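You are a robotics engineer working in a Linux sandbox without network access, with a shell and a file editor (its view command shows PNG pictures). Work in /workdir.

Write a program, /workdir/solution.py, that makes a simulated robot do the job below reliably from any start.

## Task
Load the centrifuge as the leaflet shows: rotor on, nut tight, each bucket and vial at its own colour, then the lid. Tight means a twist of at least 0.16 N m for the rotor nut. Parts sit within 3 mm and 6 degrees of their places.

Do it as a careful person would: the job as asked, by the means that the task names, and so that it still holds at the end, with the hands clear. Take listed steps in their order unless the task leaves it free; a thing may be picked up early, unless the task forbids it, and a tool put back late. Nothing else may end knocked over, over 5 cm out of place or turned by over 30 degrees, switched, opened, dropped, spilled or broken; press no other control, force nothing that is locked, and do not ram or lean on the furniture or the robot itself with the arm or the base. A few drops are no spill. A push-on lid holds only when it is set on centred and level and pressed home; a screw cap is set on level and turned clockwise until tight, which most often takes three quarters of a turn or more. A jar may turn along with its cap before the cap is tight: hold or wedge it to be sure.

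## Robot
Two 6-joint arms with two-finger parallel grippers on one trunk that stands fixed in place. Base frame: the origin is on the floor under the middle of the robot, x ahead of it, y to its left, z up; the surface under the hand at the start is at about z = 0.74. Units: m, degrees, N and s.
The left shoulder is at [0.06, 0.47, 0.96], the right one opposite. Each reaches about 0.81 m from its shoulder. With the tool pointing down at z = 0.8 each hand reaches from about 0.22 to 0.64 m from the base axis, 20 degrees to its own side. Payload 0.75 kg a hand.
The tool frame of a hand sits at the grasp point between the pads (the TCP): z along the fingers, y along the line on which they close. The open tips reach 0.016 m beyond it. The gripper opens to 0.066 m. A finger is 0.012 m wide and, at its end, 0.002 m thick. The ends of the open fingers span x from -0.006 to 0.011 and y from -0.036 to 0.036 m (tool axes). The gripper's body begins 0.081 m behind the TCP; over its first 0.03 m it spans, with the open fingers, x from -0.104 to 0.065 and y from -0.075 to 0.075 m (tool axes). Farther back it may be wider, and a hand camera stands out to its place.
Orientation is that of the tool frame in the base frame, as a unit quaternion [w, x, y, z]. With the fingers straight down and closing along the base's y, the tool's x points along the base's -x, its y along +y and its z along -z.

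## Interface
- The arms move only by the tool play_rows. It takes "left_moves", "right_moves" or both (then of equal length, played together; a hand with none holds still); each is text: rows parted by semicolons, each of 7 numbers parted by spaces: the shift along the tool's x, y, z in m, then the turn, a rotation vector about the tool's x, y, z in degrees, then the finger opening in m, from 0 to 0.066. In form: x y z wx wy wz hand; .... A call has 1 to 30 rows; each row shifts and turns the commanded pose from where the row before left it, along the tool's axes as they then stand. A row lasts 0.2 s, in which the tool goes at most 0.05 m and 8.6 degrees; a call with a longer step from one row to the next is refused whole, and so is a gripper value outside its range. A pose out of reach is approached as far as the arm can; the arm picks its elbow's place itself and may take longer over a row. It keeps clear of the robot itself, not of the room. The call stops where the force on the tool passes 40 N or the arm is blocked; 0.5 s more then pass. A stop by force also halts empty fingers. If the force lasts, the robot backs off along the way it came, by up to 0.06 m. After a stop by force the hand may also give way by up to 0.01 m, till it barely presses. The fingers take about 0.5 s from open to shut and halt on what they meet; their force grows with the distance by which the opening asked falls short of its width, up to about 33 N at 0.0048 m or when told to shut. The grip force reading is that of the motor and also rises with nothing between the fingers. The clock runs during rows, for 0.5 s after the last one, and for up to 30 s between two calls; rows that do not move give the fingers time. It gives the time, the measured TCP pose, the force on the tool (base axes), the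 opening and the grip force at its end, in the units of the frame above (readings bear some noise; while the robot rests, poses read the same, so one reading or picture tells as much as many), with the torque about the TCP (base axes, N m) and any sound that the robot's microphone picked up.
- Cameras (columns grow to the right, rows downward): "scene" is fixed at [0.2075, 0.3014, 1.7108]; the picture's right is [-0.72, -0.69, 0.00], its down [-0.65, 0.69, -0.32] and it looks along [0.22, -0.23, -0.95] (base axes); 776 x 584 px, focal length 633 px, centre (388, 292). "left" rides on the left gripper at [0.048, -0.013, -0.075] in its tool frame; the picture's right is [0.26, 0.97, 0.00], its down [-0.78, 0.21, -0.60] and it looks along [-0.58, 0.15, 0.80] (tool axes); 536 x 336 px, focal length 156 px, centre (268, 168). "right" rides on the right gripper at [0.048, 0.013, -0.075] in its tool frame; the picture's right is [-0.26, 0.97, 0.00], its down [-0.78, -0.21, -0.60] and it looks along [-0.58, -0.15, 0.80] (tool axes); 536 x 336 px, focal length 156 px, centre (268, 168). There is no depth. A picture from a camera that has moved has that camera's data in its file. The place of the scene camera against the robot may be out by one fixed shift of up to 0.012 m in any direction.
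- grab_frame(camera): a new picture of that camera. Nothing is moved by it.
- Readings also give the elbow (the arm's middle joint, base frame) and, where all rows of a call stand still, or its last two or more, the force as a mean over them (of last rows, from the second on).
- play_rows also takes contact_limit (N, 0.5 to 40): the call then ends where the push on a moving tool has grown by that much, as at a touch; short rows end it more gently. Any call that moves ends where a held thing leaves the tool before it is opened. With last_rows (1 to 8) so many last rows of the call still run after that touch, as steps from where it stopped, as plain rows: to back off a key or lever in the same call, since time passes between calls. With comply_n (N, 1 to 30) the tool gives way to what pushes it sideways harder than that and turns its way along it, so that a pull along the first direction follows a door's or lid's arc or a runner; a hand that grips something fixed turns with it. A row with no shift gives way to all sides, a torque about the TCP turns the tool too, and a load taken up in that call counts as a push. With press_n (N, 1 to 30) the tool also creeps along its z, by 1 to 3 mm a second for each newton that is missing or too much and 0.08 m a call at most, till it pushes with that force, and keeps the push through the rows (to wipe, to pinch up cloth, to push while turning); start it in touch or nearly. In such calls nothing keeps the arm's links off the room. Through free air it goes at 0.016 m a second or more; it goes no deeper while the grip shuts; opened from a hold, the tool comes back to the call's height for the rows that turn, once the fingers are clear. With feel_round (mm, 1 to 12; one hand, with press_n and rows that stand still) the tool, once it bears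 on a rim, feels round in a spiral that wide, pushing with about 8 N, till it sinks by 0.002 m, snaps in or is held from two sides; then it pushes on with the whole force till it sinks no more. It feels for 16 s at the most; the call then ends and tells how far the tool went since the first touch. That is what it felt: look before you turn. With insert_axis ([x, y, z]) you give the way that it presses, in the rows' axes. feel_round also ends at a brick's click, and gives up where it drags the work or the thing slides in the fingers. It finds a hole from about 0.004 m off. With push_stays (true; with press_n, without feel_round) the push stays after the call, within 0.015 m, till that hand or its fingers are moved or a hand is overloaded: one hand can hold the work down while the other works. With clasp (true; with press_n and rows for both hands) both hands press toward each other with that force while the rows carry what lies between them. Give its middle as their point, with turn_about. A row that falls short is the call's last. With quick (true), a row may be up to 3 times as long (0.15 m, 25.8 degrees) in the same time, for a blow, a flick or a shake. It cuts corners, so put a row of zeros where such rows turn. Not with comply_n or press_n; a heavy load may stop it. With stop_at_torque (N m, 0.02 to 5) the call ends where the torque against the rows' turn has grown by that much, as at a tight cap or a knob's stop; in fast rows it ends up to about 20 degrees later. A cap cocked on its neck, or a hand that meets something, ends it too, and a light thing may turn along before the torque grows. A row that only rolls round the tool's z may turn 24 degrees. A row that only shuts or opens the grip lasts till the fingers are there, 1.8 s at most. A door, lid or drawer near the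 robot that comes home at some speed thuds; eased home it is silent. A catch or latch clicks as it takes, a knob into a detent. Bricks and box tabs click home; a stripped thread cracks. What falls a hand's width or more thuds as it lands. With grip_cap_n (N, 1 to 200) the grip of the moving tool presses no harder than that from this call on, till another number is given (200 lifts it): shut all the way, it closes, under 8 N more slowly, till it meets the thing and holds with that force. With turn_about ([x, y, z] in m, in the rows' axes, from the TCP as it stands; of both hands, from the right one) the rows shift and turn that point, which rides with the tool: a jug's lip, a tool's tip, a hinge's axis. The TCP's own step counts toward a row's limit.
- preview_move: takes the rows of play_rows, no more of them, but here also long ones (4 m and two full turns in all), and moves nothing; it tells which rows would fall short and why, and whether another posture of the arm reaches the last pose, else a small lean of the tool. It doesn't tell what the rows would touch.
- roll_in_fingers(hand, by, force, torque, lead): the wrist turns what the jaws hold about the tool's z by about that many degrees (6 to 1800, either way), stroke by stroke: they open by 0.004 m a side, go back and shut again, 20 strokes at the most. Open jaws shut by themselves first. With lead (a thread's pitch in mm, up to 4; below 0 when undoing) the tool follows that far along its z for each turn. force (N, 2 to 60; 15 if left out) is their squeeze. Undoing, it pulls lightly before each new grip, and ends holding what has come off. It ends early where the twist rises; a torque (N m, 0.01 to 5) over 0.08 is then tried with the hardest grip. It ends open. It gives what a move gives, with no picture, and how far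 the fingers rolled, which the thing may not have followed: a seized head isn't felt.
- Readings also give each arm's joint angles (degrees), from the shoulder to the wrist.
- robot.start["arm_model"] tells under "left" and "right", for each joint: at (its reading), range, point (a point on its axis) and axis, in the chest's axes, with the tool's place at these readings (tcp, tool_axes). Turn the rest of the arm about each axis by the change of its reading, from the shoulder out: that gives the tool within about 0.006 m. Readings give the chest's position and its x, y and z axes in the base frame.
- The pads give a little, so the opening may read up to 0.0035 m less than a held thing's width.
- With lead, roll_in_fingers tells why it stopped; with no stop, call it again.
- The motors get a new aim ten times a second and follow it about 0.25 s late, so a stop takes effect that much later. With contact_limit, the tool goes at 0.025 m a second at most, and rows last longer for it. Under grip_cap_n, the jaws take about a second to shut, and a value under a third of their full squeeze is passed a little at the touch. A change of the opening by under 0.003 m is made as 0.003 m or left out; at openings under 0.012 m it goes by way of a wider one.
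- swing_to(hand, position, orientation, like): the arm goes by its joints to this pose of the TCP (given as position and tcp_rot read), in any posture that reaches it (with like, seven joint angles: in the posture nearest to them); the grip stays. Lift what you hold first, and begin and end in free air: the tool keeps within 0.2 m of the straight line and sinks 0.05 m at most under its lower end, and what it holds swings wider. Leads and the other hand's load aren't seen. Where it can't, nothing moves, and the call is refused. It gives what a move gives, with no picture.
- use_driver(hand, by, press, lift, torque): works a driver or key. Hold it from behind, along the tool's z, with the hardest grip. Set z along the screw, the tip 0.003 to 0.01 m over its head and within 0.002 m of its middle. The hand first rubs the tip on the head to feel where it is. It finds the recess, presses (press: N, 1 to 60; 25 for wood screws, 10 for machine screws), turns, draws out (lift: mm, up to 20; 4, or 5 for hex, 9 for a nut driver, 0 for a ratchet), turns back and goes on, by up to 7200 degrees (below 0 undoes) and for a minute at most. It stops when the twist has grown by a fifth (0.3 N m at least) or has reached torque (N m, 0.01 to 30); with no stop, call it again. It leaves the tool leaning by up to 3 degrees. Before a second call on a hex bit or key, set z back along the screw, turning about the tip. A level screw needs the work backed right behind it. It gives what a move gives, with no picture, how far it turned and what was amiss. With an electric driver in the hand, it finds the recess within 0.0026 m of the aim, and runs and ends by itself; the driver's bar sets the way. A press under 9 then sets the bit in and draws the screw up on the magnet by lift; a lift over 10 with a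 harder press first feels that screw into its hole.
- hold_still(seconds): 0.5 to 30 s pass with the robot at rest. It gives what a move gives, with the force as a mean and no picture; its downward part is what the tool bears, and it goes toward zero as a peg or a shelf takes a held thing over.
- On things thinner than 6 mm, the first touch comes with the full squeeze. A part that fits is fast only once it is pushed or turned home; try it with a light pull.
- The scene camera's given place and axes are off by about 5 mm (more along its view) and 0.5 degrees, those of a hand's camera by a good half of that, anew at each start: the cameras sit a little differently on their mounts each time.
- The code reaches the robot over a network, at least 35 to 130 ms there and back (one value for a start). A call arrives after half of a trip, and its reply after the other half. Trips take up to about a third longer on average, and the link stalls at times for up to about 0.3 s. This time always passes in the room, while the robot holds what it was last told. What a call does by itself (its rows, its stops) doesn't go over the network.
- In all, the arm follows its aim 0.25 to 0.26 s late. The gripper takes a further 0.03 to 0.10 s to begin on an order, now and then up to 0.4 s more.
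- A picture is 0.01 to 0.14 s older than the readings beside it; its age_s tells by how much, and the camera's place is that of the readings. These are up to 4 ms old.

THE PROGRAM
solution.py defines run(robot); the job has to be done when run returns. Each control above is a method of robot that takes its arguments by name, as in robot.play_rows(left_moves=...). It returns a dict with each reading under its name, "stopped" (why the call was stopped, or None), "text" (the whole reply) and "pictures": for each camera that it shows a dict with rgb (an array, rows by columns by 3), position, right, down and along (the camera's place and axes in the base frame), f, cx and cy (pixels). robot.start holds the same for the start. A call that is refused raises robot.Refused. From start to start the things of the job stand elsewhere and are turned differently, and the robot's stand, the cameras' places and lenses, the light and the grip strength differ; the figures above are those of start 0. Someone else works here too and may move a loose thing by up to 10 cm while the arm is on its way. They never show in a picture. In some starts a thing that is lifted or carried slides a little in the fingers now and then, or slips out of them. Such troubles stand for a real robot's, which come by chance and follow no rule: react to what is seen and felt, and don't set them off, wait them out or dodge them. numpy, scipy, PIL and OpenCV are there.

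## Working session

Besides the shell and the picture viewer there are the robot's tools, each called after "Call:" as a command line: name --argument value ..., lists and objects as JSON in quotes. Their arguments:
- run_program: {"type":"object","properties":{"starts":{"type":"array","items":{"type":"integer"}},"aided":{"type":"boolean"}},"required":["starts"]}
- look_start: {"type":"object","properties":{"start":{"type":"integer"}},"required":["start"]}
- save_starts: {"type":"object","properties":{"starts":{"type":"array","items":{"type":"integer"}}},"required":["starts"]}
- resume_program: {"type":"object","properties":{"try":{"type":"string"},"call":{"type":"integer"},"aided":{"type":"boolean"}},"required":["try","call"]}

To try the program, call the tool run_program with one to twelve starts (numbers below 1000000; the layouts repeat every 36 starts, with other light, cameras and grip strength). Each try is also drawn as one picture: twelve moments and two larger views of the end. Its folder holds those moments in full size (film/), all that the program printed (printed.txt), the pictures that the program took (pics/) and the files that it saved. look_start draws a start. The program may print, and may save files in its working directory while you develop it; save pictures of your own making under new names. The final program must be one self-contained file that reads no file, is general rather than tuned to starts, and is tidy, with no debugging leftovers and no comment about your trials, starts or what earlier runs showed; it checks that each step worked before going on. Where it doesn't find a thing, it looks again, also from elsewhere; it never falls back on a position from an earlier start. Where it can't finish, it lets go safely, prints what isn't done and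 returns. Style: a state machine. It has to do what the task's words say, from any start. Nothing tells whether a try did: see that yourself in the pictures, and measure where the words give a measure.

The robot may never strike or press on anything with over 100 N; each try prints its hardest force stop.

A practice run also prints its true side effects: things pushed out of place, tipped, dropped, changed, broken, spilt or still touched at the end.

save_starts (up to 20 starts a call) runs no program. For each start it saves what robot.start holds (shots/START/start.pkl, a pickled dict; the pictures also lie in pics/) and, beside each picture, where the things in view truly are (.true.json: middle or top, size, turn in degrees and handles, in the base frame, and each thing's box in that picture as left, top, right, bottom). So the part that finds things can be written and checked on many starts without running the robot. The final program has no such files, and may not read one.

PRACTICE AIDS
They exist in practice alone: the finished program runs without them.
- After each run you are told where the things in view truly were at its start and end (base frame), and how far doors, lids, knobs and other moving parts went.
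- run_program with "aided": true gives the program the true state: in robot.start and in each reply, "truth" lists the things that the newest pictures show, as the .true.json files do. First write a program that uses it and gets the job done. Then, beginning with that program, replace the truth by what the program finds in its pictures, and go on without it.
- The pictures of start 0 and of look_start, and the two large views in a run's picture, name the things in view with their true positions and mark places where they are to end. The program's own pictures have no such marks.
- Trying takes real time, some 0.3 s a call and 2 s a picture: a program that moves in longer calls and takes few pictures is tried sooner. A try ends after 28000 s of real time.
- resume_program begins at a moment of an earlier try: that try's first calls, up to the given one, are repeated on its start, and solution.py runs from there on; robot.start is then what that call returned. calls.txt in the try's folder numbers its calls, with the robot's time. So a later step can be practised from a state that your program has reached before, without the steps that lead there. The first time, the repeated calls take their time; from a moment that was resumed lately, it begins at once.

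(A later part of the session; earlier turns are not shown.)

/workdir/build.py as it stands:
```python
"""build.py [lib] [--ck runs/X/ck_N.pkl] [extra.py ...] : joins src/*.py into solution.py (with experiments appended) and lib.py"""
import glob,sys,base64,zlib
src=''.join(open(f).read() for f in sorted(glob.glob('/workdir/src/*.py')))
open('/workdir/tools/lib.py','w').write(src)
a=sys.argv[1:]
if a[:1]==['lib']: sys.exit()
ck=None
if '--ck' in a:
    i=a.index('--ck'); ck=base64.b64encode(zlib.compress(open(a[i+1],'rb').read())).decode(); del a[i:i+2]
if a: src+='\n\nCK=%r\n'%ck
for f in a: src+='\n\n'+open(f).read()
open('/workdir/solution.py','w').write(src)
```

```bash
cd /workdir; wc -l src/*.py exp/*.py tools/*.py build.py; cat src/00*.py src/10_geometry.py src/20_vision.py
```

```text
   164 src/10_geometry.py
   229 src/20_vision.py
    66 src/30_kit.py
   144 src/40_parts.py
   156 src/45_search.py
   277 src/50_arm.py
    60 src/60_plan.py
    75 src/70_cell.py
    33 exp/e1.py
    21 exp/e2.py
    16 exp/e3.py
    33 exp/e4.py
    22 exp/e5.py
    15 exp/e6.py
    21 exp/e7.py
    19 exp/e8.py
    26 exp/e9.py
    59 exp/harness.py
    16 tools/ba0.py
   108 tools/ba1.py
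    36 tools/ba2.py
    50 tools/ba_finger.py
    28 tools/col.py
    13 tools/data.py
    18 tools/det.py
    43 tools/dims.py
    17 tools/dims2.py
    64 tools/dv.py
    23 tools/exp_head.py
    43 tools/geo.py
    15 tools/jfit.py
    25 tools/joints.py
    35 tools/kin.py
  1171 tools/lib.py
    10 tools/lidfit.py
    15 tools/mont.py
    11 tools/probe.py
    12 build.py
  3189 total
"""Load the centrifuge as its leaflet shows: rotor, nut, buckets, vials, lid.

Everything is reckoned in the frame of the kit board (x away from the robot, y to
the left, z up from its top face), in metres and radians. Each picture is placed in
that frame by fitting the kit's known edges, which also calibrates the soft arms.
"""
import itertools
from collections import namedtuple

import cv2
import numpy as np
from scipy.spatial import ConvexHull

DEG = np.pi / 180
EX, EY, EZ = np.eye(3)


# ---------------------------------------------------------------- geometry

def norm(v):
    return np.linalg.norm(v, axis=-1)


def unit(v):
    return v / np.maximum(norm(v), 1e-12)[..., None]


def wrap(angle, period=2 * np.pi):
    return (angle + period / 2) % period - period / 2


def rot(vector):
    return cv2.Rodrigues(np.asarray(vector, float))[0]


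def rotvec(R):
    """Rotation vector of a matrix, exact for tiny angles too."""
    v = np.array([R[2, 1] - R[1, 2], R[0, 2] - R[2, 0], R[1, 0] - R[0, 1]]) / 2
    angle = np.arctan2(norm(v), (np.trace(R) - 1) / 2)
    return unit(v) * angle if angle < 3 else cv2.Rodrigues(np.array(R))[0].ravel()


def ry(a):
    c, s = np.cos(a), np.sin(a)
    return np.array([[c, 0, s], [0, 1, 0], [-s, 0, c]])


def rz(a):
    c, s = np.cos(a), np.sin(a)
    return np.array([[c, -s, 0], [s, c, 0], [0, 0, 1]])


def between(a, b):
    """The smallest rotation that takes direction a to direction b."""
    axis = np.cross(a, b)
    return rot(unit(axis) * np.arctan2(norm(axis), a @ b))


def pose(p=(0, 0, 0), R=np.eye(3)):
    T = np.eye(4)
    T[:3, :3], T[:3, 3] = R, p
    return T


def inverse(T):
    return pose(-T[:3, :3].T @ T[:3, 3], T[:3, :3].T)


def outer(T, X):
    """Points of frame T, given in the frame that holds T."""
    return np.asarray(X) @ T[:3, :3].T + T[:3, 3]


def inner(T, X):
    """Points of the frame that holds T, given in frame T."""
    return (X - T[:3, 3]) @ T[:3, :3]


def nudged(T, step):
    """T shifted by step[:3] and turned about its own origin by step[3:]."""
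    return pose(T[:3, 3] + step[:3], rot(step[3:]) @ T[:3, :3])


def shifted(T, shift):
    return pose(T[:3, 3] + shift, T[:3, :3])


def turned(T, point, R):
    """T turned by R about a point."""
    return pose(point + R @ (T[:3, 3] - point), R @ T[:3, :3])


def gap(A, B):
    """The step that nudges A to B."""
    return np.r_[B[:3, 3] - A[:3, 3], rotvec(B[:3, :3] @ A[:3, :3].T)]


def tilt(T):
    return np.arccos(np.clip(T[2, 2], -1, 1))


def heading(T):
    return np.arctan2(T[1, 0], T[0, 0])


def variances(*spreads):
    return np.diag(np.hstack(spreads) ** 2.0)


def slab_span(start, step, low, high):
    """Where the lines start + t * step enter and leave the range from low to high."""
    step = np.where(abs(step) < 1e-12, 1e-12, step)
    a, b = (low - start) / step, (high - start) / step
    return np.minimum(a, b), np.maximum(a, b)


def corner_distance(excess):
    return norm(np.maximum(excess, 0)) + np.minimum(excess.max(-1), 0)


class Box:
    def __init__(self, xs, ys, zs):
        self.low, self.high = np.transpose([xs, ys, zs])

    def distance(self, X):
        return corner_distance(np.maximum(self.low - X, X - self.high))

    def hides(self, eye, X, reach):
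        enter, leave = slab_span(eye, X - eye, self.low, self.high)
        return np.maximum(enter.max(1), 0) < np.minimum(leave.min(1), reach)


class Tube:
    """A cylinder along z, with or without a bore."""

    def __init__(self, radius, bottom, top, bore=0.0, at=(0.0, 0.0)):
        self.radius, self.bottom, self.top, self.bore, self.at = radius, bottom, top, bore, np.array(at)

    def distance(self, X):
        r, z = norm(X[..., :2] - self.at), X[..., 2]
        radial = np.maximum(r - self.radius, self.bore - r) if self.bore else r - self.radius
        return corner_distance(np.stack([radial, np.maximum(self.bottom - z, z - self.top)], -1))

    def hides(self, eye, X, reach):
        start, step = eye[:2] - self.at, X[:, :2] - eye[:2]
        a, b = (step ** 2).sum(1) + 1e-14, step @ start
        root = np.sqrt(np.maximum(b * b - a * (start @ start - (self.radius - 2e-4) ** 2), 0))
        enter, leave = slab_span(eye[2], X[:, 2] - eye[2], self.bottom + 2e-4, self.top - 2e-4)
        enter = np.maximum(np.maximum(enter, (-b - root) / a), 0)
        leave = np.minimum(np.minimum(leave, (-b + root) / a), reach)
        widest = np.maximum(norm(start + enter[:, None] * step), norm(start + leave[:, None] * step))
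        return (enter < leave) & (widest > self.bore + 2e-4)


class Hull:
    """The convex hull of some points, grown by a margin."""

    def __init__(self, points, margin):
        planes = np.unique(ConvexHull(points).equations.round(6), axis=0)
        self.normals, self.levels = planes[:, :3], margin - planes[:, 3]

    def hides(self, eye, X, reach):
        enter, leave = slab_span(self.normals @ eye, (X - eye) @ self.normals.T, -9.0, self.levels)
        return np.maximum(enter.max(1), 0) < np.minimum(leave.min(1), reach)


# ---------------------------------------------------------------- pictures and edges

LIGHT, DARK, GREEN, RED, BLUE, GOLD, GLASS = range(7)
CHANNELS = np.float32([[1 / 3, 1 / 3, 1 / 3], [-1 / 3, -1 / 3, -1 / 3], [-1.3, 1, -.2],
                       [1, -.7, -.3], [-.8, -.2, 1], [.7, .3, -1], [0, -2, 2]])

# One row for each sample of an edge: its place, the step to the next sample along the
# edge, a direction to the side where its channel is higher, and that channel.
PLACE, ALONG, INSIDE, CHANNEL = slice(0, 3), slice(3, 6), slice(6, 9), 9


def edge_rows(X, along, inside, channel):
    return np.hstack([*np.broadcast_arrays(X, along, inside), np.full((len(X), 1), channel)])


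def line(a, b, inside, channel, spacing=0.003):
    a, b = np.array(a, float), np.array(b, float)
    n = max(int(norm(b - a) / spacing), 2)
    return edge_rows(a + (np.arange(n)[:, None] + .5) / n * (b - a), (b - a) / n, inside, channel)


def circle(radius, z, channel, at=(0, 0), within=True):
    """A level circle whose channel is higher within it, or else round it."""
    n = int(np.clip(radius * 2 * np.pi / 0.0015, 16, 150))
    a = (np.arange(n) + .5) * 2 * np.pi / n
    out = np.c_[np.cos(a), np.sin(a), 0 * a]
    return edge_rows(radius * out + [*at, z], np.cross(EZ, out) * radius * 2 * np.pi / n,
                     -out if within else out, channel)


def rectangle(xs, ys, z, channel, spacing=0.003):
    corners = np.array([(xs[i], ys[j], z) for i, j in ((0, 0), (1, 0), (1, 1), (0, 1))])
    return np.vstack([line(a, b, np.cross(EZ, unit(b - a)), channel, spacing)
                      for a, b in zip(corners, np.roll(corners, -1, 0))])


def outline(tube, eye, channel):
    """The silhouette of a cylinder as seen from eye."""
    rows = []
    for z, face_seen in ((tube.bottom, eye[2] < tube.bottom), (tube.top, eye[2] > tube.top)):
        ring = circle(tube.radius, z, channel)
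        side_seen = ((eye - ring[:, PLACE]) * ring[:, INSIDE]).sum(1) < 0
        rows.append(ring[side_seen != face_seen])
    if norm(eye[:2]) > tube.radius:
        for side in (-1, 1):
            a = np.arctan2(eye[1], eye[0]) + side * np.arccos(tube.radius / norm(eye[:2]))
            x, y = tube.radius * np.cos(a), tube.radius * np.sin(a)
            rows.append(line((x, y, tube.bottom), (x, y, tube.top), EZ, channel, 0.0015))
    rows = np.vstack(rows)
    rows[:, INSIDE] = unit([0, 0, (tube.bottom + tube.top) / 2] - rows[:, PLACE])
    return rows


def placed(T, rows):
    R = T[:3, :3].T
    return np.c_[outer(T, rows[:, PLACE]), rows[:, ALONG] @ R, rows[:, INSIDE] @ R, rows[:, CHANNEL]]


def hidden(solids, eye, X, reach=1.0):
    out = np.zeros(len(X), bool)
    for solid in solids:
        out |= solid.hides(eye, X, reach)
    return out


class Body:
    """Something with a pose, solids that block the view, and edges to look for."""
    solids = ()

    def __init__(self, T):
        self.T = T

    def hides(self, eye, X):
        return hidden(self.solids, inner(self.T, eye), inner(self.T, X))

    def distance(self, X):
        X = inner(self.T, X)
        return np.min([solid.distance(X) for solid in self.solids], 0)


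class View:
    """A picture, with the pose T of its camera and the bodies that may block its view."""

    def __init__(self, picture):
        rgb = np.float32(picture["rgb"])
        u, _, v = np.linalg.svd(np.c_[picture["right"], picture["down"], picture["along"]])
        self.given = pose(picture["position"], u @ v)
        self.T, self.blockers = self.given, []
        self.f, self.centre = picture["f"], np.array([picture["cx"], picture["cy"]]) - .5
        self.size = np.array(rgb.shape[1::-1])
        self.rgb = cv2.GaussianBlur(rgb, (0, 0), .6) * np.float32(np.clip(160 / np.percentile(rgb, 90), .7, 1.8))

    @property
    def eye(self):
        return self.T[:3, 3]

    def project(self, X):
        Y = inner(self.T, X)
        return self.f * Y[..., :2] / np.maximum(Y[..., 2:], 1e-3) + self.centre

    def on_level(self, pixels, z):
        """Where the rays through pixels meet the level z."""
        flat = (pixels - self.centre) / self.f
        rays = np.concatenate([flat, np.ones_like(flat[..., :1])], -1) @ self.T[:3, :3].T
        return self.eye + rays * (z - self.eye[2]) / np.minimum(rays[..., 2:], -1e-3)

    def sees(self, X, but=None):
        u = self.project(X)
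        ok = (inner(self.T, X)[:, 2] > 0.02) & (u > 3).all(1) & (u < self.size - 4).all(1)
        for body in self.blockers:
            if body is not but and ok.any():
                ok[ok] = ~body.hides(self.eye, X[ok])
        return ok

    def edges_of(self, body):
        """The body's edge samples that this view should show, some pixels apart."""
        rows = placed(body.T, body.edges(inner(body.T, self.eye)))
        rows = rows[self.sees(rows[:, PLACE] + .003 * unit(self.eye - rows[:, PLACE]), body)]
        length = norm(self.project(rows[:, PLACE] + rows[:, ALONG]) - self.project(rows[:, PLACE]))
        return rows[np.diff(np.cumsum(np.minimum(length / body.sample_pixels, 1)) // 1, prepend=0) > 0]

    def normals(self, rows):
        """Pixels of edge samples, their normals there, and the pixels gained per metre of shift."""
        X = rows[:, PLACE]
        u = self.project(X)
        tangent = unit(self.project(X + .01 * rows[:, ALONG]) - u)
        n = tangent[:, ::-1] * [1, -1]
        n *= np.where(((self.project(X + 1e-4 * rows[:, INSIDE]) - u) * n).sum(1) < 0, -1, 1)[:, None]
        gain = np.c_[n * self.f, -(n * (u - self.centre)).sum(1)] / inner(self.T, X)[:, 2:]
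        return u, n, gain @ self.T[:3, :3].T

    def rises(self, rows, u, n, reach):
        """Offsets along the normals, and how steeply each sample's channel rises there."""
        offsets = np.arange(-np.ceil(reach) - 1, np.ceil(reach) + 1.1, .5)
        colours = 0
        for aside in (-1, 0, 1):
            at = (u + aside * n[:, ::-1] * [1, -1])[:, None] + offsets[:, None] * n[:, None]
            colours = colours + cv2.remap(self.rgb, np.float32(at), None, cv2.INTER_CUBIC, None, cv2.BORDER_REPLICATE) / 3
        slopes, channel = colours[:, 2:] - colours[:, :-2], rows[:, CHANNEL].astype(int)
        rises = np.einsum("ijk,ik->ij", slopes, CHANNELS[channel])
        # Colour is blurred more than brightness, so brightness sharpens a colour's edge.
        return offsets[1:-1], rises + (channel > DARK)[:, None] * np.clip(rises / 5, 0, 1) * abs(slopes.mean(2))


Fit = namedtuple("Fit", "step cov hits samples")


def lever(gain, arm):
    return np.c_[gain, np.cross(arm, gain)]


def best_guess(J, offsets, rises, cov, faint):
    """The step, about as large as cov allows, that brings most samples onto rising edges."""
    peaks = np.float32(np.clip(rises / (3 * faint[:, None]), 0, 1) * (rises >= np.maximum(
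        np.roll(rises, 1, 1), np.roll(rises, -1, 1))))
    root = np.linalg.cholesky(cov + 1e-14 * np.eye(len(cov)))
    A = J @ root
    random = np.random.default_rng(0)
    scatter, index = np.eye(len(cov)), np.arange(len(J))
    seeds = np.zeros((1, len(cov)))
    for turn in range(7):
        blur = max(np.sqrt(np.median((A @ scatter * A).sum(1))) / (5 if turn == 0 else 3), .7)
        reach = np.arange(-int(6 * blur), int(6 * blur) + 1)
        near = np.max([np.roll(peaks, k, 1) * np.exp(-k * k / (8 * blur ** 2)) for k in reach[::max(int(blur), 1)]], 0)
        near[:, [0, -1]] = 0
        count = 2500 if turn == 0 else 600
        tries = np.vstack([seeds, seeds[random.integers(len(seeds), size=count)]
                           + random.normal(size=(count, len(cov))) @ np.linalg.cholesky(scatter).T])
        bins = np.clip(np.rint((tries @ A.T - offsets[0]) * 2).astype(int), 0, len(offsets) - 1)
        score = near[index, bins].sum(1) - (tries ** 2).sum(1) * (.2 + len(J) / 400)
        seeds = tries[np.argsort(-score)[:12]]
        scatter = np.linalg.inv(np.eye(len(cov)) + A.T @ A / len(J) / blur ** 2 * 1.5) * .6
    return root @ seeds[0]


def align(view, fixed=(), camera_cov=None, loose=None, loose_cov=None):
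    """Move the camera and one loose body, as their covariances allow, till the edges match.

    The result's step and cov hold six numbers for the camera, then six for the body;
    hits and samples count the edge samples of the fixed bodies, then of the loose one.
    """
    prior = np.eye(12) * 1e-14
    if camera_cov is not None:
        prior[:6, :6] += camera_cov
    if loose:
        prior[6:, 6:] += loose_cov
    bodies = [*fixed, *([loose] if loose else [])]
    first = [view.T, loose.T if loose else None]
    weight, step, cov = np.linalg.inv(prior), np.zeros(12), prior
    hits = samples = (0, 0)
    for stage in ("search", "search", 3.0, 2.0, 1.5, 1.5):
        groups = [view.edges_of(body) for body in bodies]
        rows = np.vstack(groups)
        if len(rows) < 5:
            break
        sizes = [len(group) for group in groups]
        mine = np.repeat([body is loose for body in bodies], sizes)
        faint = np.repeat([body.faint for body in bodies], sizes)
        u, n, gain = view.normals(rows)
        J = np.c_[-lever(gain, rows[:, PLACE] - view.eye), np.zeros((len(rows), 6))]
        if loose:
            J[mine, 6:] = lever(gain, rows[:, PLACE] - loose.T[:3, 3])[mine]
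        if stage == "search":
            spread = np.sqrt(np.percentile((J @ cov * J).sum(1), 75))
            if spread > 1.0:
                some = slice(None, None, len(rows) // 350 + 1)
                offsets, rises = view.rises(rows[some], u[some], n[some], min(3 * spread + 2, 60))
                step = step + best_guess(J[some], offsets, rises, cov, faint[some])
            cov = np.linalg.inv(weight + J.T @ J / len(J) / max(spread / 2, 1) ** 2)
        else:
            offsets, rises = view.rises(rows, u, n, stage)
            k = np.argmax((rises * np.exp(-.5 * (offsets / stage) ** 2))[:, 1:-1], 1) + 1
            before, peak, after = (rises[np.arange(len(k)), k + d] for d in (-1, 0, 1))
            error = offsets[k] + np.clip(.25 * (before - after) / np.minimum(before - 2 * peak + after, -1e-6), -.5, .5)
            trust = np.clip(peak / faint - .7, 0, 1) * (peak > .9 * np.maximum(before, after))
            change = np.zeros(12)
            for _ in range(6):
                w = trust / (1 + ((error - J @ change) / (stage / 3)) ** 2) ** 2 / .8 ** 2
                cov = np.linalg.inv(weight + J.T @ (J * w[:, None]))
                change = cov @ (J.T @ (w * error) - weight @ step)
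            step = step + change
            good = (trust > .3) & (abs(error - J @ change) < .8)
            hits, samples = ((good & ~mine).sum(), (good & mine).sum()), ((~mine).sum(), mine.sum())
        view.T = nudged(first[0], step[:6])
        if loose:
            loose.T = nudged(first[1], step[6:])
    return Fit(step, cov, hits, samples)cat: 'src/00*.py': No such file or directory
```

```bash
cd /workdir; cat src/30_kit.py src/40_parts.py
```

```text
# ---------------------------------------------------------------- the kit

BOARD_ABOVE_FLOOR = 0.75
TABLE = -0.01
BOARD = Box((-.16, .16), (-.3, .3), (TABLE, 0))
SPINDLE = (.035, 0.0)
SEAT, STUD_TOP, LEDGE, RIM = .093, .128, .107, .1116
BUCKET_RACK = Box((-.1085, -.0122), (-.2431, -.1429), (0, .0187))
VIAL_RACK = Box((-.1264, -.048), (.1338, .2142), (0, .0267))
RACK_HOLES = {"bucket": (BUCKET_RACK, .0115, list(itertools.product((-.03, -.09), (-.16, -.225)))),
              "vial": (VIAL_RACK, .0087, list(itertools.product((-.0625, -.1125), (.148, .2))))}


class Kit(Body):
    """The board with the centrifuge and the two racks."""
    faint, sample_pixels = 5.0, 4.0
    solids = (BOARD, BUCKET_RACK, VIAL_RACK, Box((-.09, .135), (-.1, .1), (0, .055)),
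              Tube(.0915, .05, LEDGE, .0797, SPINDLE), Tube(.0942, LEDGE, RIM, .0875, SPINDLE),
              Tube(.0133, .05, SEAT, at=SPINDLE), Tube(.006, SEAT, STUD_TOP, at=SPINDLE))

    def __init__(self):
        super().__init__(pose())
        rows = [circle(.0942, RIM, DARK, SPINDLE), circle(.0875, LEDGE + .001, LIGHT, SPINDLE),
                circle(.0797, .0574, DARK, SPINDLE), circle(.0133, SEAT, LIGHT, SPINDLE)]
        for rack, radius, holes in RACK_HOLES.values():
            rows.append(rectangle(*np.c_[rack.low, rack.high][:2], rack.high[2], LIGHT))
            rows += [circle(radius, rack.high[2], DARK, at) for at in holes]
        self.rows = np.vstack(rows)
        self.border = rectangle(*np.c_[BOARD.low, BOARD.high][:2], 0, GREEN, .005)

    def edges(self, eye):
        border = self.border.copy()
        border[((eye - border[:, PLACE]) * border[:, INSIDE]).sum(1) < 0, 2] = TABLE
        rows = np.vstack([self.rows, border])
        return rows[~hidden(self.solids, eye, rows[:, PLACE] + .003 * unit(eye - rows[:, PLACE]))]


def find_kit(view, kit):
    """The pose of the robot's base in the kit's frame, from the scene camera, or None."""
    cell, cells = .005, 320
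    r, g, b = np.moveaxis(view.rgb, 2, 0)
    green = np.float32((g > 1.14 * r + 2) & (g > .98 * b) & (b > .72 * g) & (g > 30))
    steps = (np.arange(cells) - (cells - 1) / 2) * cell
    grid = np.stack([*np.meshgrid(steps, steps), np.zeros((cells, cells))], -1)
    width, length = np.rint((BOARD.high - BOARD.low)[:2] / cell).astype(int)
    view.T, best = view.given, (0, None)
    for angle in np.arange(-30, 31, 1.5) * DEG:
        frame = pose((.5, 0, BOARD_ABOVE_FLOOR), rz(angle))
        flat = cv2.remap(green, np.float32(view.project(outer(frame, grid))), None, cv2.INTER_LINEAR)
        within, around = (cv2.boxFilter(flat, -1, (width + k, length + k), normalize=False) for k in (0, 6))
        score = 2 * within - around
        at = np.unravel_index(np.argmax(score), score.shape)
        if score[at] > best[0]:
            best = score[at], frame @ pose(grid[at] - [cell / 2, cell / 2, 0])
    if best[0] < .15 * width * length:
        return None
    view.T = inverse(best[1]) @ view.given
    spread = lever(np.eye(3), view.eye) * [.01, .01, .012, .012, .012, .02]
    cov = np.vstack([spread, np.c_[np.zeros((3, 3)), np.diag([.012, .012, .02])]])
    fit = align(view, [kit], cov @ cov.T)
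    if fit.hits[0] < .35 * fit.samples[0]:
        return None
    board = view.given @ inverse(view.T)
    return inverse(pose((*board[:2, 3], BOARD_ABOVE_FLOOR), rz(heading(board))))


# ---------------------------------------------------------------- the loose parts

COLOURS = {"red": RED, "blue": BLUE}
PAINTS = (RED, BLUE, GOLD, DARK)


def rings(tube, count=20):
    a = np.arange(count) * 2 * np.pi / count
    return np.array([(*(tube.at + tube.radius * np.array([c, s])), z)
                     for z in (tube.bottom, tube.top) for c, s in zip(np.cos(a), np.sin(a))])


class Part(Body):
    """A part that is round about its z axis, with its origin in the middle of its foot.

    It is gripped on the last of its solids, at grip_height. It can rest on a level top
    at each of its tilts, and across the board's edge at about edge_tilt. Its patches of
    colour are (paint, strength, points round the patch).
    """
    faint, sample_pixels = 5.0, 2.0
    kind, grip_height, tilts, edge_tilt, keyed = "", 0.0, (0,), 0.0, False

    def __init__(self, T=None, colour=None):
        super().__init__(T)
        self.colour, self.placed, self.detail = colour, False, 0.0
        self.height, self.width = self.solids[-1].top, 2 * self.solids[-1].radius
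        self.radius = max(tube.radius for tube in self.solids)
        self.points = np.vstack([rings(tube) for tube in self.solids])

    def __str__(self):
        return f"{self.colour} {self.kind}" if self.colour else self.kind

    @property
    def middle(self):
        return outer(self.T, EZ * self.height / 2)

    @property
    def grip_point(self):
        return outer(self.T, EZ * self.grip_height)

    @property
    def lying(self):
        return tilt(self.T) > 33 * DEG

    @property
    def by_edge(self):
        return abs(max(abs(self.T[:2, 3]) - BOARD.high[:2])) < self.solids[0].radius + .006

    @property
    def flat(self):
        """Whether it surely stands upright."""
        return not self.lying and not (self.by_edge and self.edge_tilt)

    def freedom(self, shift, turn):
        """The covariance of its pose where it rests, if it may be out by a shift and a turn."""
        turns = [EZ * turn * (self.keyed or self.lying)]
        if self.lying:
            turns.append(self.T[:3, 1] * min(turn, 4 * DEG))
        elif not self.flat:
            turns += [EX * self.edge_tilt, EY * self.edge_tilt]
        spread = np.array([np.r_[np.cross(axis, self.T[:3, 3] - self.middle), axis] for axis in turns])
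        return spread.T @ spread + variances(shift, shift, .002 if self.by_edge or self.lying else .0004, 0, 0, 0)

    def silhouette(self, eye, tubes, channel):
        groups = []
        for tube in tubes:
            rows = outline(tube, eye, channel)
            others = [Tube(t.radius, t.bottom, t.top) for t in tubes if t is not tube]
            groups.append(rows[~hidden(others, eye, rows[:, PLACE], np.inf)])
        return np.vstack(groups)


class Rotor(Part):
    """Its blue holes lie along x and its red ones along y."""
    kind, grip_height, keyed = "rotor", .0195, True
    solids = (Tube(.059, 0, .008), Tube(.016, .008, .024))
    holes = (("blue", (.04, 0)), ("blue", (-.04, 0)), ("red", (0, .04)), ("red", (0, -.04)))

    def patches(self):
        return [(COLOURS[colour], strength, rings(Tube(radius, .008, .0085, at=at)))
                for colour, at in self.holes for radius, strength in ((.0176, .7), (.0118, 0))]

    def edges(self, eye):
        rows = [circle(.059, .008, LIGHT)]
        for colour, at in self.holes:
            rows += [circle(.0176, .0085, COLOURS[colour], at), circle(.0125, .0085, COLOURS[colour], at, False)]
        rows = np.vstack(rows)
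        return rows[~hidden(self.solids, eye, rows[:, PLACE])]


class Nut(Part):
    kind, grip_height, tilts, edge_tilt = "rotor nut", .0115, (0, 49 * DEG, 90 * DEG), 8 * DEG
    solids = (Tube(.0085, 0, .005), Tube(.0126, .005, .016))

    def patches(self):
        return [(GOLD, 1, rings(tube)) for tube in self.solids]

    def edges(self, eye):
        rows = [self.silhouette(eye, self.solids, GOLD)]
        if eye[2] > self.height + .2 * norm(eye[:2]):
            rim = circle(.0124, self.height, LIGHT)
            rows += [rim[((eye - rim[:, PLACE]) * rim[:, INSIDE]).sum(1) < 0], circle(.0028, self.height, DARK)]
        return np.vstack(rows)


class Bucket(Part):
    kind, grip_height, tilts = "bucket", .043, (0, 83 * DEG)
    solids = (Tube(.0107, .002, .0355), Tube(.0145, .0355, .0465))

    def patches(self):
        return [(COLOURS[self.colour], 1, rings(tube)) for tube in self.solids]

    def edges(self, eye):
        rows = [self.silhouette(eye, self.solids, COLOURS[self.colour])]
        return np.vstack(rows + [circle(.0086, self.height, DARK)] * int(eye[2] > self.height + .2 * norm(eye[:2])))


class Vial(Part):
    kind, grip_height, tilts = "vial", .055, (0, 88 * DEG)
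    solids = (Tube(.0078, 0, .0485), Tube(.0088, .0485, .0605))
    liquid = Tube(.007, .0035, .0265)

    def patches(self):
        return [(COLOURS[self.colour], strength, rings(tube)) for tube, strength in ((self.liquid, .35), (self.solids[1], 1))]

    def edges(self, eye):
        return self.silhouette(eye, (self.liquid, self.solids[1]), COLOURS[self.colour])


class Lid(Part):
    """It is clear but for its knob."""
    kind, grip_height, edge_tilt = "lid", .049, 3 * DEG
    solids = (Tube(.086, 0, .036), Tube(.0128, .036, .0567))

    def hides(self, eye, X):
        return self.solids[1].hides(inner(self.T, eye), inner(self.T, X), 1.0)

    def patches(self):
        return [(DARK, 1, rings(self.solids[1]))]

    def edges(self, eye):
        return np.vstack([outline(self.solids[1], eye, DARK), outline(self.solids[0], eye, GLASS)])
```

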